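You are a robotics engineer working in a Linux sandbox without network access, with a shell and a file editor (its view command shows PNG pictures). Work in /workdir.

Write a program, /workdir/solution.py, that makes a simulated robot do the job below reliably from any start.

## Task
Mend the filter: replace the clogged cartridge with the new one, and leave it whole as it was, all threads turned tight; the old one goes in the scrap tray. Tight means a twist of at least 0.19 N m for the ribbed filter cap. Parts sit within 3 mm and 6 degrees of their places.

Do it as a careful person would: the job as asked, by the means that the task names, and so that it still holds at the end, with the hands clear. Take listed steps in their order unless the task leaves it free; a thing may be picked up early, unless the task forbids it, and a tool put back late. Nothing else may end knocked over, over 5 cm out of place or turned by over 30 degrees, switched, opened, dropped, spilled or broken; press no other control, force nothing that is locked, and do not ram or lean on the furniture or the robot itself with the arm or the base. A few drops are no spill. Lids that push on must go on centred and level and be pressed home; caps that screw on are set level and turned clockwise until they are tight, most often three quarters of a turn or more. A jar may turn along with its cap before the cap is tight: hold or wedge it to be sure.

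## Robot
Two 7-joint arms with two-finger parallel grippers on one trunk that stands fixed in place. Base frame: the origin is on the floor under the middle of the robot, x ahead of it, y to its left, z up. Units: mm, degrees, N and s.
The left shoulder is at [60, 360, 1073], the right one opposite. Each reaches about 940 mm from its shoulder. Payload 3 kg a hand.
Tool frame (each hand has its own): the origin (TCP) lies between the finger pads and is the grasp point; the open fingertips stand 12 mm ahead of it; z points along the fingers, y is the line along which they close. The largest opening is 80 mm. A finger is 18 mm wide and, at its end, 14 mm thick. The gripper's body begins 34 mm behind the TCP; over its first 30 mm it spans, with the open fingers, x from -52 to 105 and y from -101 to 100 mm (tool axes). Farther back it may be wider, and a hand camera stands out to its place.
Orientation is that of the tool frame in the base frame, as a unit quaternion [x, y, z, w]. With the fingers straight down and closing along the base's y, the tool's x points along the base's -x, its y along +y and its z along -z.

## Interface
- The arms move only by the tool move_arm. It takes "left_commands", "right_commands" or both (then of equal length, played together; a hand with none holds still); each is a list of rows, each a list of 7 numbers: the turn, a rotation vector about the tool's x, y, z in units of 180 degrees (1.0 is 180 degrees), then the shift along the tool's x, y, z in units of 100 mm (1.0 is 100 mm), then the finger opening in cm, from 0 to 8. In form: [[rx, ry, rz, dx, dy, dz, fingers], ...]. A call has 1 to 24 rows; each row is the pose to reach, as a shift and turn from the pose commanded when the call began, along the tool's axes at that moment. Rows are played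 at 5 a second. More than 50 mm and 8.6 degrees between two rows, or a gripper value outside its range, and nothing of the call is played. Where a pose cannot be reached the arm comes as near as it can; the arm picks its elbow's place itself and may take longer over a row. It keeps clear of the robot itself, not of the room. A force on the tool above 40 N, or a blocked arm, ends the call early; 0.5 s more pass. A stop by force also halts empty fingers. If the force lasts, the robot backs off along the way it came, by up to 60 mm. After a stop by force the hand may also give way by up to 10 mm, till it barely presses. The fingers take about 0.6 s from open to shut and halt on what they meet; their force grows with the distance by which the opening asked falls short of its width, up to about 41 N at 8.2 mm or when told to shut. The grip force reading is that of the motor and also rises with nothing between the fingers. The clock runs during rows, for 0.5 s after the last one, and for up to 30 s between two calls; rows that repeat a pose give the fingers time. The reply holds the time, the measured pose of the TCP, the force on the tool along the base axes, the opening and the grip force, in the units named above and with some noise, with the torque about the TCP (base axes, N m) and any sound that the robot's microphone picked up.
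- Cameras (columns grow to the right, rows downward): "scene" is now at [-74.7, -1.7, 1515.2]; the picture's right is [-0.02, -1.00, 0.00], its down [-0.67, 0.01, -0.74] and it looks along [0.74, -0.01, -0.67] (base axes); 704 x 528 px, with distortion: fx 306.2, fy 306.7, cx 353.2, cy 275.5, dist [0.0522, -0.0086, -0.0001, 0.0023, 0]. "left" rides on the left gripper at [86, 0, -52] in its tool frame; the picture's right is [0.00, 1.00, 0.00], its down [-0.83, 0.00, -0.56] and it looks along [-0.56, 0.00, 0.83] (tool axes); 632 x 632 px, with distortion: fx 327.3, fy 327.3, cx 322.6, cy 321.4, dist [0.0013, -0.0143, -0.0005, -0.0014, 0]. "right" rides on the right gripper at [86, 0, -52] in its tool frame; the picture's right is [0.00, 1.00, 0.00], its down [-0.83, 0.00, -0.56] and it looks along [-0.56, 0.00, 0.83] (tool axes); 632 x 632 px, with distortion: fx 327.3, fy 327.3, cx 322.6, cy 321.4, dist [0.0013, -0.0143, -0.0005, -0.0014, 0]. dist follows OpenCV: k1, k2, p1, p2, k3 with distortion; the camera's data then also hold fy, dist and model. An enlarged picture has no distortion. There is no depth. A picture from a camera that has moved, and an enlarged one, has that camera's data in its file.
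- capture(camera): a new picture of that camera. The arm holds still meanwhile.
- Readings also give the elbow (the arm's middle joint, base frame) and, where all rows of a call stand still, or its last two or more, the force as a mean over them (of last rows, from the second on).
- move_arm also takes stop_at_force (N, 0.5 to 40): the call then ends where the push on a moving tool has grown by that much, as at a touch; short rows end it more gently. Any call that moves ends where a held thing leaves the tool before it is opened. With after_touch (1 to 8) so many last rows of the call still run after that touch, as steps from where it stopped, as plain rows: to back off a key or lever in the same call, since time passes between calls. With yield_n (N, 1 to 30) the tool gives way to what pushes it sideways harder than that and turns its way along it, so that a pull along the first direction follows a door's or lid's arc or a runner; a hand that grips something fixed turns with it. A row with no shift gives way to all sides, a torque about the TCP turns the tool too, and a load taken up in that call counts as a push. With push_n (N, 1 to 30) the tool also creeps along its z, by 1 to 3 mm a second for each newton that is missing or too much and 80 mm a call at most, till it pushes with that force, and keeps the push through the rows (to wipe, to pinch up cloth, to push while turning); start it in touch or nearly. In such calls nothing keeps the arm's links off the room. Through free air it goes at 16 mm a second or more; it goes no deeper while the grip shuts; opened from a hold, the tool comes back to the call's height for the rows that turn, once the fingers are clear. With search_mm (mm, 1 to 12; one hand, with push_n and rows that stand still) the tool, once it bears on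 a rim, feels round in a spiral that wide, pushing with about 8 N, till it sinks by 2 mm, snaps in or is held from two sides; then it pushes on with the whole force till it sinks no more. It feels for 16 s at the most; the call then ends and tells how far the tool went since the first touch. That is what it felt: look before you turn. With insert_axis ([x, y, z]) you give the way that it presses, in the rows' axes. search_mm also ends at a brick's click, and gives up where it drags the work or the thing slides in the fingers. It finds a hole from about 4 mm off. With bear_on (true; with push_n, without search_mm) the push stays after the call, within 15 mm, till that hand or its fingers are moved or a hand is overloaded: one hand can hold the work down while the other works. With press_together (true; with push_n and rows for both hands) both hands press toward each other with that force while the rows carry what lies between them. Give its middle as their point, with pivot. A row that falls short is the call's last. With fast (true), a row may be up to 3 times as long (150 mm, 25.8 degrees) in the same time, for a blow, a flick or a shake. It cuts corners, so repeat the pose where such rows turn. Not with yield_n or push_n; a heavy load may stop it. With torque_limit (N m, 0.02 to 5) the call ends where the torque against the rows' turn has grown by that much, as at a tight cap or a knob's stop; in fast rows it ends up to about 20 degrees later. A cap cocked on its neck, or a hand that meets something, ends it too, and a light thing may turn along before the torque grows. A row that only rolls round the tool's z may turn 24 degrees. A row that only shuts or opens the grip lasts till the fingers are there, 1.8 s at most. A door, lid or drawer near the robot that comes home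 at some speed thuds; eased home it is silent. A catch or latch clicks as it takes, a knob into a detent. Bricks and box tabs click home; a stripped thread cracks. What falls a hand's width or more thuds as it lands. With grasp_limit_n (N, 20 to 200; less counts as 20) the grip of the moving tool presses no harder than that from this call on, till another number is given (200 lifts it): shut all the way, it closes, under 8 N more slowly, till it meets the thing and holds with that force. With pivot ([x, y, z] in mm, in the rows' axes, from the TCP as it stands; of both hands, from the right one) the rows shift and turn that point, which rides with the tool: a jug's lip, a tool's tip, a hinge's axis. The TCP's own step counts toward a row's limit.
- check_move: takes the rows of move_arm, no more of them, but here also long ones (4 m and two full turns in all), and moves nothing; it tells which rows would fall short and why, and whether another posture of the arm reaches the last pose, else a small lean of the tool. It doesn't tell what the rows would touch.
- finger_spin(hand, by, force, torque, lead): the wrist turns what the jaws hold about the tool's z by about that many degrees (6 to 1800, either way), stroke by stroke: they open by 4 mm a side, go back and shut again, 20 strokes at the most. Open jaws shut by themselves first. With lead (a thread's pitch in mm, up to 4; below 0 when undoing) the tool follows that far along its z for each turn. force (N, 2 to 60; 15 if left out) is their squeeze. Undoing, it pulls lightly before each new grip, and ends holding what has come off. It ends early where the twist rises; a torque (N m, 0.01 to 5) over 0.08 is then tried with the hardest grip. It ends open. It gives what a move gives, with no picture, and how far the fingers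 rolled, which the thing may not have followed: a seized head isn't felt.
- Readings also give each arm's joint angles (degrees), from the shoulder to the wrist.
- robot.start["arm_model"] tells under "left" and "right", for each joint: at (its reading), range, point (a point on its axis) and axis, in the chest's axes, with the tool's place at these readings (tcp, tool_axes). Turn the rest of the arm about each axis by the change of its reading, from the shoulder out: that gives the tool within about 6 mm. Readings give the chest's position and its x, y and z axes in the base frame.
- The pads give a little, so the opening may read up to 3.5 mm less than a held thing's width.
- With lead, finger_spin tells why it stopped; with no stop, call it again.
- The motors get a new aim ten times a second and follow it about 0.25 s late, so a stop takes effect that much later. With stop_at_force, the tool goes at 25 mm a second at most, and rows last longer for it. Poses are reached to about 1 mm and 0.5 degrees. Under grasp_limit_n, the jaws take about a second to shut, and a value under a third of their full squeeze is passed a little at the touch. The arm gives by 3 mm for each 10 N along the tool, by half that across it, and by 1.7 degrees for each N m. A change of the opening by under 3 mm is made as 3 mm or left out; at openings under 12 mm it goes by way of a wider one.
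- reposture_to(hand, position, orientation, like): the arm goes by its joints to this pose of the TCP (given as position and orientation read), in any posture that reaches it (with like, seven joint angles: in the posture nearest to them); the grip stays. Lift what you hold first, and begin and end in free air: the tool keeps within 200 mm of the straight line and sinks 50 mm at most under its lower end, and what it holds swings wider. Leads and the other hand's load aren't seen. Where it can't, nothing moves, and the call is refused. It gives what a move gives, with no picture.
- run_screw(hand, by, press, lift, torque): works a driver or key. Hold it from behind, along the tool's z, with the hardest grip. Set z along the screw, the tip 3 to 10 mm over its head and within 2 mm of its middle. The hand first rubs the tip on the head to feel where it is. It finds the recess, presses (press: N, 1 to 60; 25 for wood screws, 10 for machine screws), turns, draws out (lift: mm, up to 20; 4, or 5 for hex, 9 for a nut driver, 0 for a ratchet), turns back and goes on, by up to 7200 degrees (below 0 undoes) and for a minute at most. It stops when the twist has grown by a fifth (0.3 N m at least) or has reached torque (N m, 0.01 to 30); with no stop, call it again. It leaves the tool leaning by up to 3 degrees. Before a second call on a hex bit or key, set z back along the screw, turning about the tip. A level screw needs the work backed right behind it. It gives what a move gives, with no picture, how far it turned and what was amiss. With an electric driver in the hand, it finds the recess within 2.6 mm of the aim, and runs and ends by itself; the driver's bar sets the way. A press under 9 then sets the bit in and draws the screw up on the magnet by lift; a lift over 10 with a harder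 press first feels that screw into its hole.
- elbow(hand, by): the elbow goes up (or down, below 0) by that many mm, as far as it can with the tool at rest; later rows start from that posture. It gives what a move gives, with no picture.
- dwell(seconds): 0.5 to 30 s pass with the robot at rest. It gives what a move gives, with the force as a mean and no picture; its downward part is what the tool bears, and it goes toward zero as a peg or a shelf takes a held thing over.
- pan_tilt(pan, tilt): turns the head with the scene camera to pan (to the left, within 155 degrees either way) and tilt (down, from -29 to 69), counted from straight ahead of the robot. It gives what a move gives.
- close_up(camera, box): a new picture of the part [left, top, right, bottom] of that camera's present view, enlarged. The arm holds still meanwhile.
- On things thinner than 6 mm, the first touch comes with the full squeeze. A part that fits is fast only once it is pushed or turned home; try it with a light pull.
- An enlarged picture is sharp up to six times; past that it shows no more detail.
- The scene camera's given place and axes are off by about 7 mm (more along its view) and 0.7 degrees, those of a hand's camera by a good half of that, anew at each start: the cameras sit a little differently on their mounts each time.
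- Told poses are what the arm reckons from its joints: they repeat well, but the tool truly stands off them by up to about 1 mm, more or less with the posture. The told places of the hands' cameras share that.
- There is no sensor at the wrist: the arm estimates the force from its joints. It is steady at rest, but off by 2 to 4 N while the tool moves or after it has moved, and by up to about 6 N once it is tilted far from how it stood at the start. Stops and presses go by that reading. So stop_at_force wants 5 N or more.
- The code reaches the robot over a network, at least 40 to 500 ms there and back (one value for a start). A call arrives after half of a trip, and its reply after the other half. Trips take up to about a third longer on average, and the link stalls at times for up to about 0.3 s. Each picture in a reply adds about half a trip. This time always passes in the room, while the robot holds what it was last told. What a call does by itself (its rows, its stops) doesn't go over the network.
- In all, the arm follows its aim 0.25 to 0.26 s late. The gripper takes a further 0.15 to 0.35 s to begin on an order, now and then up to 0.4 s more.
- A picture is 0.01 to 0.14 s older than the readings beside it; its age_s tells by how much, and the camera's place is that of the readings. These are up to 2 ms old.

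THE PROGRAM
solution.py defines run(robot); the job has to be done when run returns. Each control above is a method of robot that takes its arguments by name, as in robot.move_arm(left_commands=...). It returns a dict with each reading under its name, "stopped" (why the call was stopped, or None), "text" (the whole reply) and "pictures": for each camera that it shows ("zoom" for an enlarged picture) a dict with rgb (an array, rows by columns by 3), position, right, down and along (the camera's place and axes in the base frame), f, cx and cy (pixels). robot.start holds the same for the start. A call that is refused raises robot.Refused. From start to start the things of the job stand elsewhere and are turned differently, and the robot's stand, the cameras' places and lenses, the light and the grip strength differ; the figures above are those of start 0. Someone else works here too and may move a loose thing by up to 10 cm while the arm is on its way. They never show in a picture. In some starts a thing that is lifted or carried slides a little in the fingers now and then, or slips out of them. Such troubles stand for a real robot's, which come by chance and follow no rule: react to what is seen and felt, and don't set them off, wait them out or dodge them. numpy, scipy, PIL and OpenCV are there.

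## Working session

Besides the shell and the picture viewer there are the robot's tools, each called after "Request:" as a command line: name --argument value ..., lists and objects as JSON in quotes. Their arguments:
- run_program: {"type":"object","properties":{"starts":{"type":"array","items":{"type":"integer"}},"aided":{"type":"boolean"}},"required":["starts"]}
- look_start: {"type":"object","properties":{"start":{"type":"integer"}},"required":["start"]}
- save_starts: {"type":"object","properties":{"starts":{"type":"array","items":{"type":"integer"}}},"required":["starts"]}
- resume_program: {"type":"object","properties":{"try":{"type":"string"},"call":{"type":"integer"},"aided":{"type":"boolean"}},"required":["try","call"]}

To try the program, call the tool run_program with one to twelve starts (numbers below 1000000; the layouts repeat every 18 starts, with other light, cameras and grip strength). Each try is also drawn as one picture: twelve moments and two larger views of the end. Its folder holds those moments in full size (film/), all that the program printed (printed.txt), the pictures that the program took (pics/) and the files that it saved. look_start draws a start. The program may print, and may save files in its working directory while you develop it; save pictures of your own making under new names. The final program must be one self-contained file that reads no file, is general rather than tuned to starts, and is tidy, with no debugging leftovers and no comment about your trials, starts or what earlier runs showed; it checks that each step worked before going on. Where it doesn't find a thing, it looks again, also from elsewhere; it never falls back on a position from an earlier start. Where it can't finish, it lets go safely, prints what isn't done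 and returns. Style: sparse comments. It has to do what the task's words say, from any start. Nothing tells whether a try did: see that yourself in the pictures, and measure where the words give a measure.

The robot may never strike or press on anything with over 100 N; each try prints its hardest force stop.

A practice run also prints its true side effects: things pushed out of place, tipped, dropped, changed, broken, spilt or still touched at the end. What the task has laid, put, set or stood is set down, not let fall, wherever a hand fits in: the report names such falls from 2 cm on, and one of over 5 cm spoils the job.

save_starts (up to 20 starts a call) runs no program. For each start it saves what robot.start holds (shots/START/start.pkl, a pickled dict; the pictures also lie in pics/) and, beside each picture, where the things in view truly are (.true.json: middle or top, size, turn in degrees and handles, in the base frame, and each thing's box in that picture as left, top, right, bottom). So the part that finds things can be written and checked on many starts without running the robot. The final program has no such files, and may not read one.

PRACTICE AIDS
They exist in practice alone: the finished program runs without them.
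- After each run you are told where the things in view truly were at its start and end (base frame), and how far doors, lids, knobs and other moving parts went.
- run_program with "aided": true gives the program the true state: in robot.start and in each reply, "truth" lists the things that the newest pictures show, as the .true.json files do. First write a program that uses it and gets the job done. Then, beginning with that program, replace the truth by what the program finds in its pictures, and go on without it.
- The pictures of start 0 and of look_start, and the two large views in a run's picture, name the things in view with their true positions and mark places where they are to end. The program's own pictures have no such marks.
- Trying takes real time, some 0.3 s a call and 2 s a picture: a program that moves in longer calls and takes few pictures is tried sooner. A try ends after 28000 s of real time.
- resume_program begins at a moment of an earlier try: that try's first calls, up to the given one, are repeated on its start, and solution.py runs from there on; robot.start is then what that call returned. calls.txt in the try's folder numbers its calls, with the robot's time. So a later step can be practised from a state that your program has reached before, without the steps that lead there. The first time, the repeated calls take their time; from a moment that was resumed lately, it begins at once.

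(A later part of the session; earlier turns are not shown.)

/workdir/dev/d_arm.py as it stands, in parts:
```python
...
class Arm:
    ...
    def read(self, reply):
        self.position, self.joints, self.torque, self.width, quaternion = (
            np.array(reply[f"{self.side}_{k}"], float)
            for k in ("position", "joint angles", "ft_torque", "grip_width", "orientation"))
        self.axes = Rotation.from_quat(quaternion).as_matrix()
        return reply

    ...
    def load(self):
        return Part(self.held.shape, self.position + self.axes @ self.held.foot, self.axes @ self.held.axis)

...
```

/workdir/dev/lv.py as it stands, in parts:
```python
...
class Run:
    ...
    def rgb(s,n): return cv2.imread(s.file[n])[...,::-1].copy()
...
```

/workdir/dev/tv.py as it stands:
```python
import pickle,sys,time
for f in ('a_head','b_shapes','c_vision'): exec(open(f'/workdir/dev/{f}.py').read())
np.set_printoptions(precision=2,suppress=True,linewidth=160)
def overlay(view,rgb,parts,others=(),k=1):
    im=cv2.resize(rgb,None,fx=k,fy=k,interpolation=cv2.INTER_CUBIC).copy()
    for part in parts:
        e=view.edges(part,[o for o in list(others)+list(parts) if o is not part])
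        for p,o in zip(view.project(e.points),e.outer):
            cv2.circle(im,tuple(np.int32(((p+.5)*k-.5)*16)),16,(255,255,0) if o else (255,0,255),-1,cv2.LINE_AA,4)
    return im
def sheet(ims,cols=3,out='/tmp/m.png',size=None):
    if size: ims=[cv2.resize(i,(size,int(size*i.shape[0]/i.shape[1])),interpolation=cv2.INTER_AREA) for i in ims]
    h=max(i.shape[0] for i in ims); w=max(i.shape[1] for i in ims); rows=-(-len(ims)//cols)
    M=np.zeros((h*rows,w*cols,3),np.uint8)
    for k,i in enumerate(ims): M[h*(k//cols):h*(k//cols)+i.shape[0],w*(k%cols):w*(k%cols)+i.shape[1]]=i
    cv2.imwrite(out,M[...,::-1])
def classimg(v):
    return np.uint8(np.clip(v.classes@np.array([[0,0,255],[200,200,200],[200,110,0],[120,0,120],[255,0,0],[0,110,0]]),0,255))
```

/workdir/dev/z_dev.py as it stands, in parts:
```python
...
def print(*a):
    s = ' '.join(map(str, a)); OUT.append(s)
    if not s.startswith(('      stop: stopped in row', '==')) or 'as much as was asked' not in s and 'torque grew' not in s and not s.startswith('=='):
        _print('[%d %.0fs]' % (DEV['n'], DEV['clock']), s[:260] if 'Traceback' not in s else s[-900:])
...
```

```bash
cd /workdir && cat runs/020_start115/log.txt | cut -c1-200 | head -170
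```

```text
  0    0s SURVEY  
  8   17s first   filter+ [559.  -6. 808.] 0* err [-1.1 -4.8  6.1] 0* [0.75]
 17   36s study   filter+ [560.  -1. 804.] 0* err [ 0.3 -0.   1.8] 0* [0.7  0.68 0.72 0.69 0.69]
 24   53s first   filter+ [559.   2. 811.] 0* err [-0.9  3.4  9.1] 0* [0.58 0.71]
 33   72s study   filter+ [560.  -1. 803.] 0* err [ 0.5 -0.   1. ] 0* [0.69 0.72 0.49 0.62 0.72]
 39   85s cameras [-2.49 -2.1   9.37  0.04  0.1   0.5   1.78  0.29  5.3  -0.23  0.37  0.07 -0.54  0.12  0.04]
 39   85s new     new car [ 657. -369.  794.] 0* err [-1.1 -2.8 -0. ] 0* 0.79
 42   93s first   filter+++ [560.  -1. 804.] 0* err [ 0.3 -0.3  2.1] 0* [0.75]
 44   97s study   filter+++ [560.  -1. 804.] 0* err [ 0.1 -0.1  2. ] 0* [0.74 0.71]
 44   97s seated  cap [560.  -1. 883.] 0* err [0.2 0.  1.5] 0* [ 0.78 -0.14  0.06 -6.3 ]
 44   97s TAKE_CAP_OFF 
 46  100s there   cap [560.  -1. 883.] 0* err [-0.1  0.1  1.5] 0* [ 0.77 -0.15  0.03  0.  ]
 49  106s closed  53.2
 53  114s closed  54.2
 57  122s closed  54.2
 61  130s closed  54.2
 65  138s closed  53.9
 69  146s closed  53.9
 73  154s closed  53.9
 77  162s closed  53.9
 79  167s pull    4.0
 85  181s held    cap [ 580. -179.  898.] 0* err [-0.7 -0.4  0.8] 0* [0.7  0.04 0.14 0.14]
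 85  181s bare    [63. 63.]
 87  183s held    cap [ 580. -180.  798.] 0* err [-0.3  0.2  1. ] 0* [ 0.66  0.09  0.1  -0.33]
      stop: stopped in row 7 (right hand): the force on the tool changed by as much as was asked; the commanded pose now lies on the row's line, as far along as the tool got
 90  189s lowered cap [ 580. -180.  774.] 0* err [-0.6 -0.1  1. ] 0* [ 0.3  -0.15  0.49]
 99  207s first   filter++ [560.  -2. 805.] 0* err [-0.1 -2.3  2.9] 0* [0.52]
101  211s study   filter++ [560.  -1. 802.] 0* err [ 0.4 -1.2  0.3] 0* [0.54 0.6 ]
101  211s seated  stopper [561.  -1. 896.] 1* err [ 0.5 -0.1  0.1] 0* [ 0.76 -0.01  0.29 -0.12]
101  211s seated  old car [561.  -1. 838.] 0* err [ 0.5 -0.2  1.3] 0* [0.38 0.04 0.07 1.51]
101  211s SCRAP_OLD 
103  214s there   old car+ [561.  -1. 838.] 0* err [ 0.5 -0.1  1.1] 0* [ 0.67 -0.06 -0.01 -0.2 ]
105  219s closed  32.9
110  230s held    old car+ [573. 315. 917.] 1* err [ 12.9 316.   80.1] 0* [ 0.2   1.65 -0.07 -6.53]
Trouble: the old cartridge sits badly in the fingers.
114  236s held    old car+ [790. 300. 913.] 1* err [230.5 301.2  75.8] 0* [ 0.2   1.53  0.37 -6.65]
Trouble: the old cartridge sits badly in the fingers.
124  265s first   filter [560.  -1. 803.] 0* err [-0.  -0.6  0.6] 0* [0.58 0.21]
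126  270s study   filter [560.  -1. 803.] 0* err [ 0.2 -0.8  1.1] 0* [0.56 0.56]
126  270s seated  stopper [548.  -9. 891.] 0* err [-223.5 -343.2  137.8] 120* [  0.27 -11.88  -8.57  -6.26]
126  270s seated  old car [559.  -1. 837.] 0* err [-0.6  0.   0.3] 0* [ 0.74 -0.93 -0.29 -0.28]
126  270s FIND_DROPPED_PARTS 
132  285s first   stopper [772. 333. 753.] 120* err [ 0.2 -0.6  0.3] 120* [0.43 0.74 0.42 0.37 0.31 0.24 0.23]
134  290s study   stopper [772. 334. 753.] 120* err [ 0.3 -0.4  0.4] 120* [0.7  0.67]
141  305s first   filter+ [560.  -1. 803.] 0* err [ 0.3 -1.1  0.9] 0* [0.64]
143  310s study   filter+ [560.  -1. 802.] 0* err [ 0.3 -1.3  0.5] 0* [0.53 0.63]
143  310s seated  old car [560.  -1. 837.] 0* err [-0.4 -0.  -0.3] 0* [ 0.71 -0.89  0.44 -0.35]
143  310s SCRAP_OLD 
145  312s there   old car [560.  -1. 837.] 0* err [-0.3  0.  -0.5] 0* [ 0.75  0.08 -0.09 -0.15]
147  317s closed  32.9
152  328s held    old car [572. 314. 923.] 1* err [ 1.1 -0.6 -0.6] 0* [ 0.79  1.35 -0.74 -0.04]
152  328s bare    [63. 63.]
154  330s held    old car [572. 315. 824.] 0* err [ 1.2 -0.5 -0.3] 1* [ 0.78 -0.16  0.02 -0.23]
      stop: stopped in row 10 (left hand): the force on the tool changed by as much as was asked; the commanded pose now lies on the row's line, as far along as the tool got
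157  336s lowered old car [572. 315. 798.] 0* err [ 0.5 -1.  -0.4] 1* [-0.17  0.   -0.94]
160  339s there   old car [571. 315. 797.] 0* err [ 0.8 -1.  -0.7] 0* [ 0.8  -1.37 -0.03 -0.23]
166  353s first   filter [560.  -1. 802.] 0* err [-0.3 -0.5  0.3] 0* [0.69]
168  358s study   filter [560.  -1. 803.] 0* err [ 0.2 -0.9  1.2] 0* [0.66 0.66]
168  358s INSERT_NEW 
170  362s first   new car [ 658. -366.  794.] 0* err [0.  0.1 0.5] 0* [0.8]
172  367s study   new car [ 658. -366.  795.] 0* err [ 0.  -0.2  0.8] 0* [0.8 0.8]
174  368s there   new car [ 658. -366.  795.] 0* err [ 0.5 -0.3  0.7] 0* [ 0.78  0.79 -0.19 -0.11]
176  374s closed  33.6
181  384s held    new car [560.  -0. 956.] 0* err [-0.2 -0.1  0.9] 0* [0.75 0.84 0.89 0.06]
183  386s held    new car [560.  -1. 932.] 0* err [-0.3 -0.3  0.6] 1* [ 0.77  0.05 -0.42  0.1 ]
183  386s there   filter [561.  -1. 803.] 0* err [ 0.5 -0.6  1.1] 0* [ 0.65  0.34  0.3  -0.08]
      stop: stopped in row 9 (right hand): the force on the tool changed by as much as was asked; the commanded pose now lies on the row's line, as far along as the tool got
186  395s lowered new car [561.  -0. 838.] 0* err [ 0.6 -0.3  0.6] 0* [ 0.4   0.48 -0.04]
194  414s first   filter+ [560.  -1. 802.] 0* err [-0.  -1.3  0.1] 0* [0.65]
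196  418s study   filter+ [560.  -1. 802.] 0* err [ 0.2 -0.9  0.5] 0* [0.54 0.68]
196  418s seated  new car [560.  -0. 837.] 0* err [-0.1 -0.5 -0.1] 0* [ 0.64 -0.56  0.56 -0.12]
196  418s INSERT_STOPPER 
199  425s first   stopper [772. 334. 753.] 119* err [-0.   0.1  0.4] 120* [0.68 0.64 0.26 0.24 0.22 0.19 0.18]
201  430s study   stopper [772. 334. 753.] 120* err [ 0.1 -0.1  0.3] 120* [0.62 0.69]
203  434s there   stopper [772. 333. 753.] 120* err [ 0.3 -0.6  0.2] 120* [ 0.32  0.19 -0.46 -0.09]
Trouble: the stopper has moved.
207  443s first   filter+ [560.  -1. 802.] 0* err [ 0.2 -1.2 -0.1] 0* [0.66]
209  448s study   filter+ [560.  -1. 802.] 0* err [ 0.4 -1.   0.3] 0* [0.58 0.68]
209  448s seated  new car [560.  -1. 837.] 0* err [-0.  -0.7 -0.3] 0* [ 0.65 -0.8   0.06 -0.12]
209  448s INSERT_STOPPER 
212  454s first   stopper [772. 334. 753.] 119* err [ 0.2 -0.1  0.4] 120* [0.69 0.65 0.29 0.25 0.23 0.21 0.19]
214  459s study   stopper [772. 334. 753.] 119* err [ 0.2 -0.3  0.2] 120* [0.65 0.67]
216  463s there   stopper [772. 333. 753.] 120* err [ 0.3 -0.6  0.1] 120* [ 0.34  0.1  -0.3  -0.1 ]
Trouble: the stopper has moved.
220  472s first   filter+ [560.  -2. 802.] 0* err [-0.1 -1.6 -0.2] 0* [0.65]
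222  477s study   filter+ [560.  -1. 802.] 0* err [ 0.2 -1.2  0.3] 0* [0.59 0.68]
222  477s seated  new car [560.  -1. 837.] 0* err [-0.1 -0.8 -0.4] 0* [ 0.64 -0.56  0.43 -0.13]
222  477s INSERT_STOPPER 
225  483s first   stopper [772. 334. 753.] 118* err [0.1 0.1 0.3] 120* [0.66 0.64 0.27 0.26 0.25 0.2  0.19]
227  488s study   stopper [772. 334. 753.] 119* err [ 0.3 -0.1  0.2] 120* [0.65 0.7 ]
229  492s there   stopper [772. 333. 753.] 119* err [ 0.3 -0.6  0.1] 120* [ 0.3   0.02 -0.47 -0.09]
Trouble: the stopper has moved.
233  501s first   filter+ [560.  -1. 802.] 0* err [-0.1 -1.4 -0.1] 0* [0.66]
235  506s study   filter+ [560.  -1. 803.] 0* err [ 0.3 -1.   0.5] 0* [0.56 0.67]
235  506s seated  new car [560.  -1. 837.] 0* err [-0.2 -0.6 -0.2] 0* [ 0.65 -0.79  0.25 -0.18]
235  506s INSERT_STOPPER 
238  512s first   stopper [772. 334. 753.] 119* err [ 0.  -0.3  0.2] 120* [0.67 0.65 0.28 0.26 0.25 0.22 0.2 ]
240  517s study   stopper [772. 334. 754.] 119* err [ 0.  -0.1  0.7] 120* [0.63 0.67]
242  521s there   stopper [772. 334. 753.] 119* err [ 0.1 -0.3  0.5] 120* [ 0.32  0.12 -0.14 -0.19]
Trouble: the stopper has moved.
246  530s first   filter+ [560.  -1. 802.] 0* err [ 0.2 -1.3 -0. ] 0* [0.65]
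248  534s study   filter+ [560.  -1. 802.] 0* err [ 0.3 -1.1  0.1] 0* [0.58 0.68]
248  534s seated  new car [560.  -1. 836.] 0* err [-0.  -0.8 -0.6] 0* [ 0.66 -0.51  0.34 -0.16]
248  534s INSERT_STOPPER 
251  541s first   stopper [772. 334. 754.] 119* err [0.  0.  0.7] 120* [0.65 0.64 0.24 0.24 0.22 0.19 0.15]
253  546s study   stopper [772. 334. 754.] 119* err [ 0.1 -0.   0.8] 120* [0.61 0.67]
255  550s there   stopper [772. 334. 754.] 119* err [ 0.1 -0.1  0.5] 120* [ 0.3   0.07 -0.03 -0.2 ]
Trouble: the stopper has moved.
259  559s first   filter+ [560.  -1. 802.] 0* err [ 0.2 -1.2 -0.1] 0* [0.66]
261  564s study   filter+ [560.  -1. 802.] 0* err [ 0.3 -1.   0. ] 0* [0.59 0.68]
261  564s seated  new car [560.  -1. 836.] 0* err [ 0.2 -0.7 -0.6] 0* [ 0.65 -0.26  0.27 -0.14]
261  564s INSERT_STOPPER 
264  570s first   stopper [772. 334. 754.] 118* err [-0.   0.3  0.8] 120* [0.64 0.62 0.27 0.25 0.24 0.2  0.2 ]
266  575s study   stopper [772. 334. 754.] 119* err [ 0.  -0.   0.5] 120* [0.62 0.67]
268  579s there   stopper [772. 333. 753.] 119* err [ 0.3 -0.7  0.3] 120* [ 0.35  0.25 -0.63 -0.18]
Trouble: the stopper has moved.
272  588s first   filter+ [560.  -1. 802.] 0* err [ 0.1 -1.3 -0. ] 0* [0.67]
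274  593s study   filter+ [560.  -1. 802.] 0* err [ 0.4 -0.9  0.5] 0* [0.58 0.68]
274  593s seated  new car [560.  -1. 837.] 0* err [-0.  -0.6 -0.2] 0* [ 0.65 -0.59  0.29 -0.21]
274  593s INSERT_STOPPER 
277  599s first   stopper [772. 334. 754.] 119* err [ 0.2 -0.   0.5] 120* [0.67 0.64 0.27 0.25 0.22 0.21 0.17]
279  604s study   stopper [772. 334. 753.] 119* err [ 0.3 -0.1  0.5] 120* [0.64 0.66]
281  608s there   stopper [772. 334. 753.] 119* err [ 0.2 -0.4  0.3] 120* [ 0.29 -0.13 -0.24 -0.12]
Trouble: the stopper has moved.
Not done: insert stopper, put cap on, tighten, check.
cpu 29 clock 621.4 MB 398
```

```bash
cd /workdir && cat dev/lv.py dev/slip.py dev/calls.py; ls runs/020_start115 runs/020_start115/film; cat runs/020_start115/printed.txt | cut -c1-250 | tail -40
```

```text
import pickle,glob,sys,time,os
for f in ('a_head','b_shapes','c_vision','d_arm','e_world'): exec(open(f'/workdir/dev/{f}.py').read())
exec('def overlay'+open('/workdir/dev/tv.py').read().split('def overlay')[1])
np.set_printoptions(precision=2,suppress=True,linewidth=180)
NAMES={s.name:s for s in (NEW,OLD,CAP,STOPPER,BODY)}
TRUE_NAMES = {NEW: 'cartridge', OLD: 'clogged cartridge', CAP: 'ribbed filter cap', STOPPER: 'cartridge stopper', BODY: 'washer filter body'}
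class Run:
    def __init__(s,d):
        s.d=d; R=pickle.load(open(d+'/rec.pkl','rb')); s.calls=R['calls']; s.logged=R['views']
        files=[f for f in sorted(glob.glob(d+'/pics/*.png'),key=lambda f:int(os.path.basename(f).split('_')[0])) if not os.path.basename(f).startswith('000')]
        ns=[i for i,c in enumerate(s.calls) if i and c[2].get('pictures')]
        s.file=dict(zip(ns,files)) if len(ns)==len(files) else None
        s.err={}
        for tag,n,cam,err,*_ in s.logged: s.err[cam]=err
    def rgb(s,n): return cv2.imread(s.file[n])[...,::-1].copy()
    def view(s,n):
        (k,p),=s.calls[n][2]['pictures'].items(); name='scene' if k=='zoom' else k
        cam=Camera(name); cam.error=s.err.get(name,np.zeros(6)).copy()
        for m in sorted(s.file):
            (kk,pp),=s.calls[m][2]['pictures'].items()
            if kk==name and m<n: View(cam,dict(pp,rgb=s.rgb(m))); break
        r=next(c[2] for c in s.calls[n::-1] if 'left_position' in c[2]); jaws=None
        if name!='scene': jaws=(np.array(r[name+'_position']),Rotation.from_quat(r[name+'_orientation']).as_matrix(),r[name+'_grip_width'])
        return View(cam,dict(p,rgb=s.rgb(n)),jaws)
    def truth(s,n,shape):
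        for t in s.calls[n][2].get('truth',[]):
            if t['name']==TRUE_NAMES[shape] and 'centre' in t: return t
    def parts(s,n):
        out=[]
        for tag,m,cam,err,jaws,mem,foot,axis in s.logged:
            if m==n:
                sh=NAMES[mem[0][0]]
                for nm,h in mem[1:]: sh=sh.under(NAMES[nm],h)
                out.append((tag,Part(sh,foot,axis)))
        return out
def crop(view,im,point,mm,k,size=420):
    c=(view.project(point)+.5)*k; h=mm*view.scale(point)*k
    M=np.array([[size/2/h,0,size/2-c[0]*size/2/h],[0,size/2/h,size/2-c[1]*size/2/h]])
    return cv2.warpAffine(im,M,(size,size),flags=cv2.INTER_AREA)
def bench_of(r,upto):
    b=Bench(); n=[l[1] for l in r.logged if l[0]=='new'][0]; v=r.view(n); b.level=741.; b.chart(v); b.find_card(v); b.find_tray(v)
    return b
import pickle,sys,numpy as np
np.set_printoptions(precision=0,suppress=True,linewidth=220)
for d in sys.argv[1:]:
    try: C=pickle.load(open(d+'/rec.pkl','rb'))['calls']
    except Exception: continue
    for i,(n,kw,r) in enumerate(C):
        if 'left the tool' in (r.get('stopped') or ''):
            side='left' if 'left_commands' in kw else 'right'
            print(d)
            for j in range(i-3,i+8):
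                n,kw,r=C[j]; rows=kw.get(side+'_commands',[[0]*7])
                print('  ',j,n[:5],'%.1f'%r.get('clock',0),len(rows),np.array(rows[-1])*[180,180,180,100,100,100,10],np.array(r.get(side+'_position',0)),r.get(side+'_grip_width'),r.get('heard',''),[(t['name'][:9],t['centre'],t['tilt']) for t in r.get('truth',[]) if t['name'] in('cartridge','ribbed filter cap') and 'centre' in t and j>=i-1],(r.get('stopped') or '')[:18])
import pickle,sys,numpy as np
from scipy.spatial.transform import Rotation as R
np.set_printoptions(precision=1,suppress=True,linewidth=220)
C=pickle.load(open(sys.argv[1]+'/rec.pkl','rb'))['calls']
a,b=(int(sys.argv[2]),int(sys.argv[3])) if len(sys.argv)>3 else (0,9999)
for i,(n,kw,r) in enumerate(C):
    if not a<=i<=b: continue
    side='left' if 'left_commands' in kw or kw.get('hand')=='left' else 'right'
    if n in('capture','close_up','start'): print(i,n,kw); continue
    M=R.from_quat(r[side+'_orientation']).as_matrix(); rows=kw.get(side+'_commands',[[0]*7])
    print(i,n[:5],side[0],len(rows),(np.array(rows[-1])*[180,180,180,100,100,100,10]),{k[:6]:v for k,v in kw.items() if 'comm' not in k} or '','->',np.array(r[side+'_position']),'yaw %.1f tilt %.0f'%(np.degrees(np.arctan2(-M[0,1],M[1,1])),np.degrees(np.arccos(min(1,-M[2,2])))),'w',r[side+'_grip_width'],'F',r[side+'_wrist_force'],'Tz',r[side+'_ft_torque'][2],np.int32(r[side+'_joint angles']) if len(sys.argv)!=5 else '',(r['stopped'] or '')[:30])
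runs/020_start115:
calls.txt
film
film.png
log.txt
pics
printed.txt
rec.pkl
solution.py

runs/020_start115/film:
00_0s.png
01_26s.png
02_70s.png
03_91s.png
04_116s.png
05_149s.png
06_200s.png
07_255s.png
08_315s.png
09_393s.png
10_546s.png
11_621s.png
[110 230s] Trouble: the old cartridge sits badly in the fingers.
[114 236s] Trouble: the old cartridge sits badly in the fingers.
[203 434s] Trouble: the stopper has moved.
[216 463s] Trouble: the stopper has moved.
[229 492s] Trouble: the stopper has moved.
[242 521s] Trouble: the stopper has moved.
[255 550s] Trouble: the stopper has moved.
[268 579s] Trouble: the stopper has moved.
[281 608s] Trouble: the stopper has moved.
[286 621s] Not done: insert stopper, put cap on, tighten, check.
[286 621s] cpu 29 clock 621.4 MB 398
```

```bash
cd /workdir && python3 dev/calls.py runs/020_start115 101 120 x | cut -c1-230; cat > /tmp/a1.py <<'E'
exec(open('/workdir/dev/lv.py').read())
r=Run('/workdir/runs/020_start115')
ims=[r.rgb(n) for n in (103,110,114,203)]
cv2.imwrite('/tmp/m.png',np.vstack([np.hstack(ims[:2]),np.hstack(ims[2:])])[...,::-1])
E
python3 /tmp/a1.py
```

```text
101 capture {'camera': 'left'}
102 move_ l 5 [-0.1  0.1 -6.2  0.2  1.3 56.2 54.9]  -> [560.4  -1.5 926.3] yaw -29.5 tilt 0 w 54.9 F [-1.3, 1.2, 2.3] Tz 0.07  
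103 capture {'camera': 'left'}
104 move_ l 13 [-0.  -0.   0.1 -0.1  0.1 45.  54.9] {'stop_a': 9} -> [560.2  -1.  881.3] yaw -29.5 tilt 0 w 54.9 F [-0.4, 1.6, 1.3] Tz 0.08  
105 move_ l 2 [0. 0. 0. 0. 0. 0. 0.] {'grasp_': 200} -> [560.3  -1.  881.3] yaw -30.1 tilt 0 w 32.9 F [-1.0, 2.1, 1.3] Tz 0.03  
106 move_ l 10 [  0.   0.   0.   0.   0. -12.   0.] {'stop_a': 10} -> [560.9  -1.7 893.4] yaw -30.1 tilt 0 w 32.5 F [-1.2, 1.1, 0.7] Tz -0.12  
107 move_ l 11 [   0.     0.     0.     0.5    0.  -104.2    0. ]  -> [560.3  -1.5 997.1] yaw -30.1 tilt 0 w 32.5 F [-0.2, 1.1, 1.8] Tz 0.09  
108 move_ l 15 [  0.1  -0.1 -29.9 147.6 280.1  21.2   0. ]  -> [571.8 315.  976.9] yaw -0.0 tilt 0 w 32.5 F [-0.2, 1.1, 1.0] Tz 0.23  
109 move_ l 4 [ 0.   0.1 -0.  -0.1  0.  10.1  0. ]  -> [571.6 315.1 966.7] yaw -0.0 tilt 0 w 32.5 F [-0.6, 0.9, 1.3] Tz 0.2  
110 capture {'camera': 'left'}
111 move_ l 7 [  0.    0.    0.    0.   -0.1 -60.9   0. ]  -> [ 571.9  315.  1027.8] yaw -0.0 tilt 0 w 32.5 F [-1.0, 0.0, 0.3] Tz 0.0  
112 move_ l 11 [   0.     0.1   -0.4 -217.7  -14.9   45.1    0. ]  -> [789.7 299.8 982.3] yaw 0.5 tilt 0 w 32.5 F [-1.9, 2.3, 2.5] Tz -0.03  
113 move_ l 4 [ 0.1 -0.   0.  -0.   0.1 19.9  0. ]  -> [789.5 299.9 962.5] yaw 0.5 tilt 0 w 32.5 F [-0.5, 1.6, 1.9] Tz 0.19  
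114 capture {'camera': 'left'}
115 move_ l 24 [ 0.   0.   0.  -0.2  0.  72.   0. ] {'stop_a': 7} -> [789.9 300.  890.6] yaw 0.5 tilt 0 w 32.5 F [-1.3, 0.3, 0.5] Tz 0.34  
116 move_ l 21 [ 0.  -0.   0.  -0.1 -0.  62.9  0. ] {'stop_a': 7} -> [790.1 299.6 827.8] yaw 0.5 tilt 0 w 32.5 F [-1.2, 1.6, 1.2] Tz 0.36  
117 move_ l 2 [ 0.   0.   0.   0.   0.   0.  47.5]  -> [790.1 299.7 827.9] yaw 0.5 tilt 0 w 47.6 F [-0.4, 1.7, 1.7] Tz 0.35  
118 move_ l 13 [   0.    -0.     0.     0.4    0.  -132.6   47.5]  -> [789.1 300.  960.5] yaw 0.5 tilt 0 w 47.6 F [-0.4, 0.4, 1.2] Tz -0.05  
119 move_ l 11 [  -0.1   -0.2    0.4  129.7   40.8 -159.3   47.5]  -> [ 659.9  341.1 1119.5] yaw -0.0 tilt 0 w 47.6 F [0.2, 0.7, 1.1] Tz 0.1  
120 repos l 1 [0 0 0 0 0 0 0] {'hand': 'left', 'positi': [659.97, 340.33, 1119.85], 'like': [3.6754844806870857, 7.423555360739916, -1.9005862630634383, 101.86200999613766, 0.2651187428673751, 70.71969523660576, 1.7038677710634147
```

View /tmp/m.png

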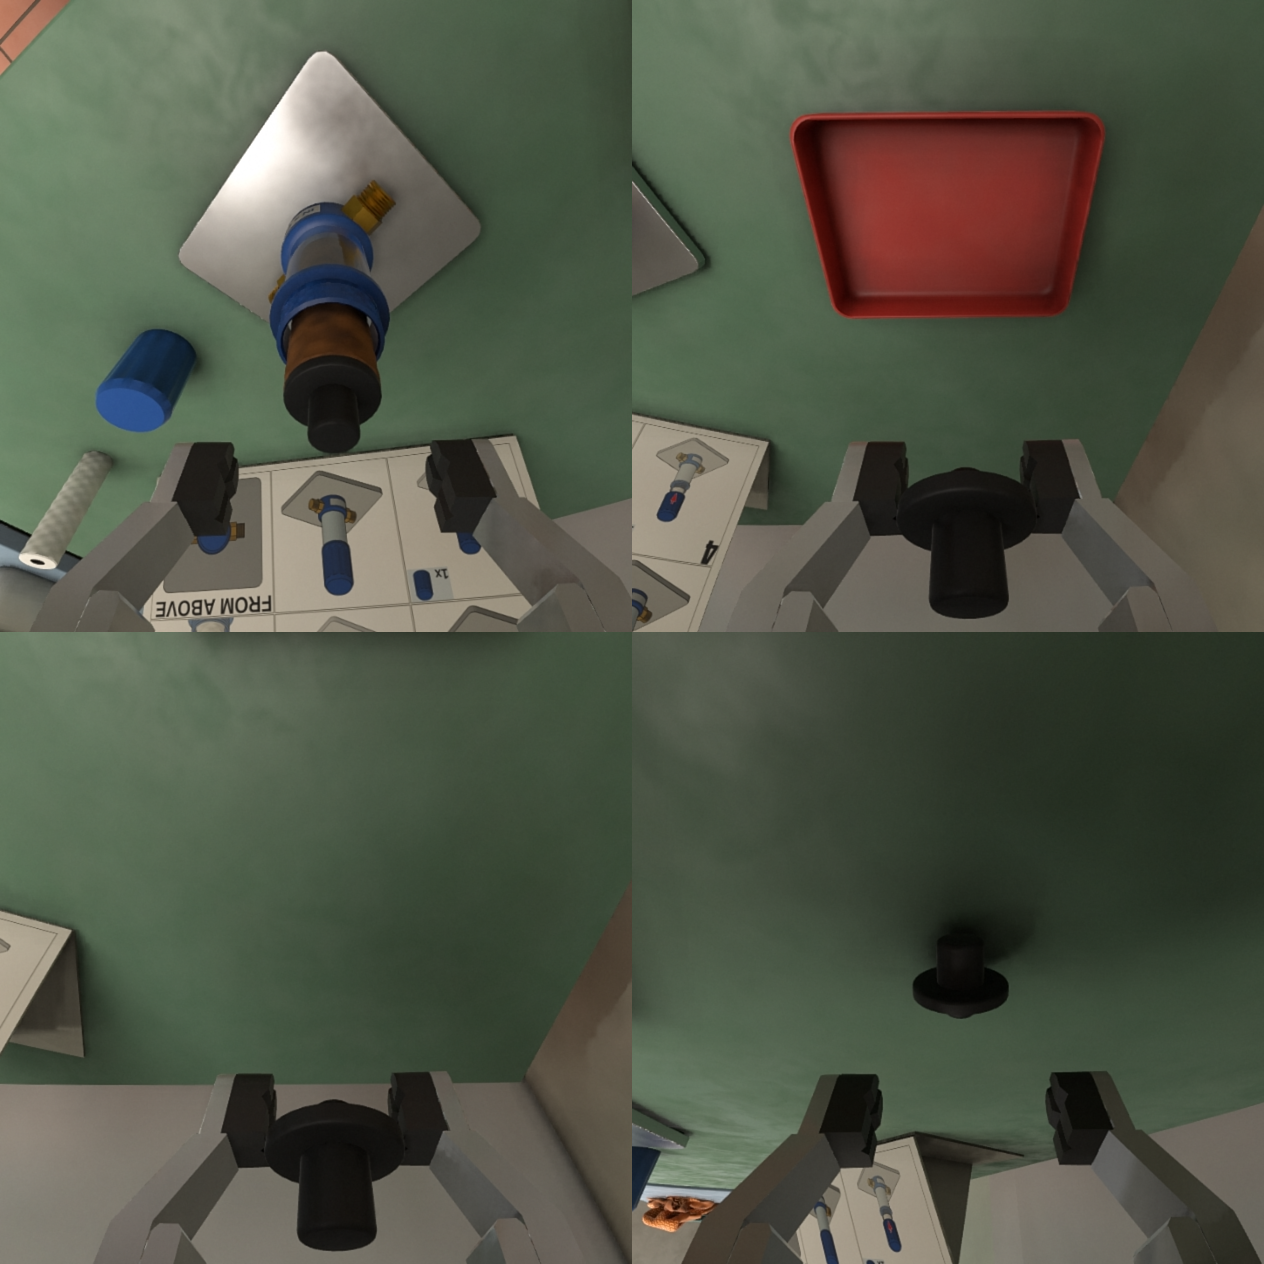

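```bash
cd /workdir && cat > /tmp/a2.py <<'E'
import pickle,glob,numpy as np
for d in sorted(glob.glob('/workdir/runs/0[12][06-9]_*')):
    try: C=pickle.load(open(d+'/rec.pkl','rb'))['calls']
    except Exception: continue
    out=[]
    for i,(n,kw,r) in enumerate(C):
        if kw.get('grasp_limit_n')==200 and i+3<len(C) and C[i+1][1].get('stop_at_force')==10:
            s='left' if 'left_commands' in kw else 'right'
            w=[C[j][2].get(s+'_grip_width') for j in range(i,i+4)]
            out.append('%s%s'%(s[0],w))
    print(d.split('/')[-1],' '.join(out)[:220])
E
python3 /tmp/a2.py
```

```text
016_start1 
016_start10 
016_start11 
016_start12 
016_start14 
016_start2 
016_start3 
016_start4 
016_start6 
016_start7 
016_start8 
017_start5 
018_start15 l[33.3, 33.3, 33.3, 33.3] r[33.7, 33.7, 33.7, 33.7] l[14.8, 14.8, 14.8, 14.8] r[53.6, 53.6, 53.6, 53.6]
018_start16 r[33.6, 33.6, 33.6, 33.6] r[33.5, 33.5, 33.5, 33.5] l[14.8, 14.8, 14.8, 14.8] r[53.6, 53.6, 53.6, 53.6]
018_start17 l[33.5, 33.5, 33.5, 33.5] r[33.5, 33.5, 33.5, 33.5] l[14.4, 14.4, 14.4, 14.4]
018_start19 l[33.6, 33.6, 33.6, 33.6] r[33.3, 33.3, 33.3, 33.3] l[14.6, 14.6, 14.6, 14.6] r[53.8, 53.5, 53.5, 53.5]
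018_start20 l[33.4, 33.4, 33.4, 33.4] r[33.6, 33.6, 33.6, 33.6] l[14.4, 14.4, 14.4, 14.4] r[53.2, 53.2, 53.2, 53.2]
018_start21 l[33.2, 33.2, 33.2, 33.2] r[33.2, 33.2, 33.2, 33.2] l[14.6, 14.6, 14.6, 14.6] r[54.3, 54.3, 54.3, 54.3]
018_start22 l[32.3, 32.3, 32.3, 32.3] r[33.0, 33.0, 33.0, 33.0] l[15.0, 15.0, 15.0, 15.0] r[52.8, 52.8, 52.8, 52.8]
018_start23 r[33.7, 33.7, 33.7, 33.7] r[33.7, 33.7, 33.7, 33.7] l[14.9, 14.9, 14.9, 14.9] r[54.5, 54.5, 54.5, 54.5]
018_start26 l[33.4, 32.7, 32.7, 32.7] r[33.4, 33.4, 33.4, 33.4] l[14.7, 14.7, 14.7, 14.7] r[54.3, 54.3, 54.3, 54.3]
018_start30 r[33.3, 33.3, 33.3, 33.3] r[33.7, 33.7, 33.7, 23.8] r[32.3, 32.3, 32.3, 32.3] l[14.5, 14.5, 14.5, 14.5] r[53.5, 53.5, 53.5, 53.5]
018_start7 l[33.6, 33.6, 33.6, 33.6] r[33.1, 33.1, 33.1, 33.1] l[14.8, 14.8, 14.8, 14.8] r[52.8, 52.8, 52.8, 52.8]
019_start100 l[33.6, 33.6, 33.6, 33.6] r[33.3, 32.4, 32.4, 32.4] l[14.7, 14.7, 14.7, 14.7]
019_start101 l[33.6, 33.6, 33.6, 33.6] r[33.6, 33.6, 33.6, 33.6] l[14.6, 14.6, 14.6, 22.7] l[14.6, 14.6, 14.6, 14.6] r[53.5, 53.2, 53.2, 53.2]
019_start102 r[33.5, 33.5, 33.5, 33.5] r[33.5, 33.5, 33.5, 33.5] l[14.6, 14.6, 14.6, 14.6] r[14.5, 14.4, 14.4, 14.4] r[54.0, 54.0, 54.0, 54.0]
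019_start103 l[32.6, 32.6, 32.5, 32.5] r[33.5, 33.5, 33.5, 33.5] l[14.3, 14.3, 14.3, 22.4] l[14.3, 14.3, 14.3, 14.3] r[53.7, 53.7, 53.7, 53.7]
019_start104 l[33.2, 33.2, 33.2, 33.2] r[33.6, 33.6, 33.6, 33.6] l[14.6, 14.6, 14.6, 14.6]
019_start105 l[33.5, 33.5, 33.5, 33.5] r[33.5, 33.5, 33.5, 33.5] l[14.6, 14.6, 14.6, 14.6] r[14.3, 14.3, 14.3, 14.3] r[53.5, 53.5, 53.5, 53.5]
020_start106 r[33.2, 33.2, 33.2, 33.2] r[33.6, 33.6, 33.6, 33.6] l[14.3, 14.3, 14.3, 22.4] l[14.3, 14.3, 14.3, 14.3] r[53.5, 53.5, 53.5, 0.0]
020_start107 l[33.0, 33.0, 41.0, 36.0] l[33.2, 33.2, 33.2, 33.2] r[33.5, 33.5, 33.5, 33.5] l[14.5, 14.5, 14.5, 14.5] r[52.6, 52.6, 52.6, 52.6]
020_start108 l[32.9, 32.9, 32.9, 32.9] r[32.9, 32.9, 32.9, 32.9] l[14.0, 14.0, 14.0, 14.0] r[53.1, 53.1, 53.1, 0.0]
020_start109 l[33.5, 33.5, 33.5, 33.5] r[33.5, 33.5, 33.5, 33.5] l[14.6, 14.6, 14.6, 14.6] r[53.6, 53.6, 53.6, 53.6]
020_start110 l[33.6, 33.6, 33.6, 41.6]
020_start111 l[33.5, 33.5, 33.5, 33.5] r[33.5, 33.5, 19.8, 35.0] r[32.5, 32.5, 32.5, 32.5] l[14.3, 14.3, 14.3, 14.3]
020_start112 l[32.9, 32.9, 40.9, 36.0] l[32.9, 32.9, 32.5, 32.5] r[33.2, 32.2, 32.2, 0.3]
020_start113 r[33.5, 33.5, 33.5, 33.5] r[33.5, 33.5, 33.5, 33.5] l[14.4, 14.4, 14.4, 22.6] l[33.1, 33.1, 33.1, 33.1] l[33.5, 33.5, 33.5, 33.5] l[33.1, 33.1, 33.1, 33.1] l[33.1, 33.1, 33.1, 33.1] l[32.8, 32.8, 32.8, 32.8] l[32.8, 32.8
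020_start114 l[32.9, 32.9, 32.9, 32.9] r[33.4, 33.4, 33.4, 33.4] l[14.7, 14.7, 14.7, 14.7] r[54.1, 54.1, 54.1, 54.1] r[53.5, 53.5, 53.5, 53.5]
020_start115 l[32.9, 32.5, 32.5, 32.5] l[32.9, 32.9, 32.9, 32.9] r[33.6, 33.6, 33.6, 33.6]
020_start116 r[33.5, 33.5, 33.5, 33.5] r[33.1, 33.1, 33.1, 33.1] l[14.8, 14.8, 14.8, 23.0] l[14.8, 14.8, 14.8, 14.8] r[53.8, 53.8, 53.8, 53.8]
020_start117 l[33.6, 33.6, 33.6, 33.6] r[33.1, 32.9, 32.9, 40.9]
```

```bash
cd /workdir && grep -v "first\|bare\|closed  5" runs/020_start113/log.txt | cut -c1-170 | sed -n 20,130p
```

```text
106  237s closed  33.5
111  249s held    old car+ [578. 221. 924.] 1* err [ 1.1 -0.4  1.2] 1* [ 0.73 -0.2   1.06  0.06]
113  252s held    old car+ [577. 220. 824.] 0* err [1.4 0.4 1. ] 0* [ 0.73 -0.2  -0.58 -0.16]
      stop: stopped in row 9 (right hand): the force on the tool changed by as much as was asked; the commanded pose now lies on the row's line, as far along as the tool 
116  258s lowered old car+ [578. 220. 799.] 0* err [0.9 0.2 0.6] 0* [ 0.31  0.3  -0.03]
119  262s there   old car+ [578. 220. 798.] 0* err [0.8 0.4 0.4] 0* [ 0.72 -0.01  0.39 -0.12]
124  272s study   filter [ 644. -162.  804.] 0* err [ 0.7 -0.7  1.5] 0* [0.67 0.65]
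124  272s INSERT_NEW 
128  282s study   new car [484. -85. 795.] 0* err [0.7 0.2 1. ] 0* [0.8 0.8]
130  284s there   new car [484. -85. 795.] 0* err [1.1 0.3 0.8] 0* [ 0.8   0.85  0.32 -0.2 ]
132  290s closed  33.5
137  298s held    new car [ 645. -161.  956.] 1* err [ 0.7 -0.2  0.5] 0* [ 0.71  1.12  0.29 -0.27]
139  300s held    new car [ 644. -161.  932.] 0* err [ 1.2 -0.3  0.7] 1* [0.7  0.55 0.08 0.04]
139  300s there   filter [ 644. -161.  803.] 0* err [ 1.3 -0.3  1.4] 0* [ 0.66  0.67  0.57 -0.1 ]
      stop: stopped in row 9 (right hand): the force on the tool changed by as much as was asked; the commanded pose now lies on the row's line, as far along as the tool 
142  310s lowered new car [ 645. -162.  838.] 0* err [1.  0.3 1. ] 1* [ 1.22 -0.09  0.01]
152  334s study   filter+ [ 643. -162.  803.] 0* err [ 0.3 -1.1  0.8] 0* [0.56 0.61]
152  334s seated  new car [ 643. -162.  837.] 1* err [ 0.3 -0.2 -0.1] 0* [ 0.63  0.53  0.05 -0.32]
152  334s INSERT_STOPPER 
156  343s study   old car+ [577. 219. 800.] 0* err [ 0.1 -0.7  1.7] 0* [0.47 0.55]
162  350s sighted old car [580. 224. 799.] 0* err [2.9 3.7 0.9] 0* 0.53
166  361s study   old car [577. 220. 801.] 0* err [ 0.3 -0.3  2.7] 0* [0.34 0.51]
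166  361s sighted old car [580. 224. 799.] 0* err [2.9 3.8 0.8] 0* 0.53
166  361s sighted old car [618. 238. 761.] 88* err [ 41.2  18.1 -36.6] 0* 0.47
172  372s study   old car [577. 219. 801.] 0* err [ 0.  -0.5  3.2] 0* [0.49 0.46]
172  372s sighted old car [618. 238. 761.] 87* err [ 40.7  17.9 -36.6] 0* 0.46
178  384s study   old car [577. 220. 801.] 0* err [ 0.2 -0.3  2.8] 0* [0.39 0.55]
186  402s study   old car [577. 220. 801.] 0* err [ 0.3 -0.3  2.9] 0* [0.4  0.56]
199  428s seated  stopper [577. 219. 858.] 1* err [ 0.  -0.5  1.1] 0* [ 0.78 -0.13  0.24 -1.07]
203  439s there   stopper [577. 220. 858.] 1* err [-0.1 -0.3  1. ] 0* [ 0.76 -0.15  0.18 -0.1 ]
205  444s closed  14.4
      heard 208 {'heard': 'thud'}
TEST DROP ('stopper', False) [577. 219. 920.]
Trouble: the stopper slipped out of the fingers.
218  471s study   filter+ [ 643. -162.  804.] 0* err [ 0.2 -0.8  1.5] 0* [0.67 0.64]
218  471s seated  stopper [ 646. -174.  889.] 1* err [ 102.9 -407.5  132.4] 120* [  0.32   2.59 -11.83  -8.04]
218  471s seated  new car [ 643. -162.  838.] 0* err [-0.3 -0.2  0.8] 0* [ 0.67 -0.85 -0.48 -0.23]
218  471s FIND_DROPPED_PARTS 
225  489s study   old car [576. 218. 798.] 0* err [ 0.7 -0.6 -0.1] 0* [0.6  0.62]
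225  489s seated  stopper [586. 209. 852.] 0* err [ 43.2 -25.3  94.8] 120* [  0.07  10.5  -10.01  -5.61]
229  500s study   stopper [544. 232. 758.] 121* err [ 0.9 -1.7  1.1] 120* [0.6  0.43]
236  509s sighted stopper [ 875. -723.  754.] 122* err [ 331.6 -957.2   -2.9] 120* 0.59
236  509s sighted stopper [ 835. -733.  755.] 41* err [ 291.8 -967.2   -2.4] 120* 0.53
236  509s sighted stopper [548. 234. 759.] 41* err [5.3 0.  1.6] 120* 0.52
241  525s study   stopper [544. 233. 758.] 120* err [ 1.  -0.9  0.8] 120* [0.7  0.63]
245  536s study   filter+ [ 643. -162.  803.] 0* err [ 0.2 -1.2  1.2] 0* [0.56 0.59]
245  536s seated  new car [ 643. -162.  837.] 1* err [0.3 0.2 0.2] 0* [ 0.64  0.68  1.46 -0.45]
245  536s INSERT_STOPPER 
250  549s study   stopper [544. 233. 758.] 120* err [ 1.1 -0.9  1.2] 120* [0.64 0.62]
254  560s study   old car [576. 219. 798.] 0* err [ 0.6 -0.5  0. ] 0* [0.59 0.64]
256  562s there   old car [576. 218. 798.] 0* err [ 1.1 -0.5 -0.2] 0* [ 0.76  0.93  0.16 -0.21]
258  566s closed  33.1
264  577s held    old car [790. 210. 920.] 1* err [ 1.5 -0.9 -0.2] 1* [ 0.78  1.12  0.34 -0.3 ]
266  579s held    old car [790. 210. 820.] 0* err [ 1.6 -0.7 -0.4] 1* [ 0.76 -0.27  0.05 -0.29]
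      stop: stopped in row 11 (left hand): the force on the tool changed by as much as was asked; the commanded pose now lies on the row's line, as far along as the tool 
269  586s lowered old car [790. 209. 793.] 0* err [ 1.2 -0.5 -0.8] 0* [ 0.15 -0.66 -1.34]
275  599s study   stopper [544. 233. 758.] 119* err [ 0.8 -0.9  0.8] 120* [0.67 0.65]
277  602s there   stopper [544. 233. 758.] 119* err [ 0.7 -0.9  0.6] 120* [ 0.41 -0.16 -0.02 -0.14]
Trouble: the stopper has moved.
288  626s study   filter+ [ 643. -162.  803.] 0* err [ 0.2 -1.3  0.5] 0* [0.57 0.62]
288  626s seated  new car [ 643. -162.  837.] 1* err [-0.   0.2 -0.3] 0* [ 0.62  0.12  1.55 -0.31]
288  626s SCRAP_OLD 
293  638s study   old car [789. 209. 794.] 0* err [ 0.2 -0.8 -0. ] 0* [0.57 0.71]
295  640s there   old car [789. 209. 794.] 0* err [ 0.5 -0.7 -0.3] 0* [ 0.77  0.44  0.16 -0.25]
297  645s closed  33.5
303  655s held    old car [578. 220. 924.] 0* err [ 1.1 -1.5 -0. ] 0* [ 0.76  0.64 -0.44 -0.24]
305  658s held    old car [578. 220. 823.] 0* err [ 1.6 -1.  -0.6] 0* [ 0.76 -0.03  0.21 -0.26]
      stop: stopped in row 9 (left hand): the force on the tool changed by as much as was asked; the commanded pose now lies on the row's line, as far along as the tool g
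308  664s lowered old car [578. 220. 797.] 0* err [ 1.5 -1.5 -0.6] 0* [-0.16 -0.54 -1.2 ]
311  667s there   old car [577. 220. 797.] 0* err [ 1.1 -0.4 -0.8] 0* [ 0.72 -0.03  0.01 -0.18]
315  678s study   filter+ [ 643. -162.  803.] 0* err [ 0.3 -1.3  0.8] 0* [0.55 0.6 ]
315  678s seated  new car [ 643. -162.  837.] 1* err [ 0.1 -0.  -0.2] 0* [ 0.64  0.13  0.83 -0.47]
315  678s INSERT_STOPPER 
320  690s study   stopper [544. 233. 758.] 120* err [ 1.2 -0.8  0.6] 120* [0.71 0.64]
324  701s study   old car [576. 220. 798.] 0* err [ 0.4 -0.4 -0.1] 0* [0.59 0.63]
326  702s there   old car [577. 220. 798.] 0* err [ 0.9 -0.5 -0.3] 0* [ 0.7   0.72  0.08 -0.18]
328  708s closed  33.1
334  718s held    old car [790. 210. 920.] 0* err [ 1.5 -1.4 -0.8] 0* [ 0.77  0.98 -0.67 -0.05]
336  721s held    old car [791. 210. 820.] 0* err [ 1.7 -0.5 -0.4] 0* [ 0.77  0.23  0.19 -0.24]
      stop: stopped in row 12 (left hand): the force on the tool changed by as much as was asked; the commanded pose now lies on the row's line, as far along as the tool 
339  727s lowered old car [791. 210. 794.] 0* err [ 2.  -1.  -0.4] 0* [ 1.11 -0.05 -1.01]
345  740s study   stopper [544. 233. 758.] 119* err [ 0.9 -1.   0.8] 120* [0.58 0.64]
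347  743s there   stopper [544. 233. 758.] 120* err [ 0.8 -1.   0.6] 120* [ 0.4  -0.14 -0.01 -0.14]
Trouble: the stopper has moved.
358  767s study   filter+ [ 643. -162.  803.] 0* err [ 0.2 -1.3  1.1] 0* [0.55 0.6 ]
358  767s seated  new car [ 643. -162.  837.] 1* err [-0.1  0.3  0.1] 0* [ 0.63 -0.2   1.51 -0.51]
358  767s SCRAP_OLD 
363  779s study   old car [789. 210. 794.] 0* err [ 0.5 -1.  -0. ] 0* [0.65 0.68]
365  780s there   old car [789. 210. 794.] 0* err [ 1.1 -0.8 -0.3] 0* [ 0.76  0.87  0.19 -0.25]
367  786s closed  33.1
373  797s held    old car [578. 219. 923.] 0* err [ 1.4 -1.  -0.7] 0* [ 0.76  1.06 -1.25 -0.24]
375  799s held    old car [578. 220. 823.] 0* err [ 1.8 -1.1 -0.7] 0* [ 0.75  0.38  0.4  -0.28]
      stop: stopped in row 10 (left hand): the force on the tool changed by as much as was asked; the commanded pose now lies on the row's line, as far along as the tool 
378  805s lowered old car [577. 220. 797.] 0* err [ 1.5 -1.  -0.6] 0* [-0.11 -0.09 -1.15]
381  809s there   old car [577. 220. 797.] 0* err [ 0.9 -0.9 -0.7] 0* [ 0.74 -0.27  0.13 -0.13]
385  819s study   filter+ [ 643. -162.  803.] 0* err [ 0.2 -1.2  1.1] 0* [0.53 0.6 ]
385  819s seated  new car [ 643. -162.  837.] 1* err [-0.   0.1 -0. ] 0* [ 0.64 -0.    0.96 -0.61]
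385  819s INSERT_STOPPER 
390  831s study   stopper [544. 233. 758.] 120* err [ 0.9 -0.8  1.1] 120* [0.64 0.61]
394  842s study   old car [576. 220. 798.] 0* err [ 0.5 -1.1  0. ] 0* [0.56 0.66]
396  844s there   old car [576. 220. 798.] 0* err [ 0.5 -1.2 -0.2] 0* [ 0.73  0.23  0.08 -0.21]
398  850s closed  32.8
404  860s held    old car [790. 210. 920.] 0* err [ 1.2 -1.2 -0.3] 0* [ 0.78  0.76 -0.56 -0.12]
406  863s held    old car [790. 210. 819.] 0* err [ 1.4 -1.3 -0.6] 0* [ 0.76 -0.02  0.3  -0.03]
      stop: stopped in row 10 (left hand): the force on the tool changed by as much as was asked; the commanded pose now lies on the row's line, as far along as the tool 
409  869s lowered old car [791. 210. 794.] 0* err [ 2.  -1.  -0.1] 0* [ 1.1  -0.03 -0.71]
415  882s study   stopper [544. 233. 758.] 119* err [ 1.  -1.   0.8] 120* [0.65 0.62]
417  885s there   stopper [544. 233. 758.] 119* err [ 1.1 -1.1  0.6] 120* [ 0.4   0.08 -0.05 -0.13]
Trouble: the stopper has moved.
428  909s study   filter+ [ 643. -162.  803.] 0* err [ 0.2 -1.1  1.1] 0* [0.54 0.61]
428  909s seated  new car [ 643. -162.  837.] 1* err [ 0.1  0.4 -0.1] 0* [ 0.63  0.19  1.46 -0.63]
```

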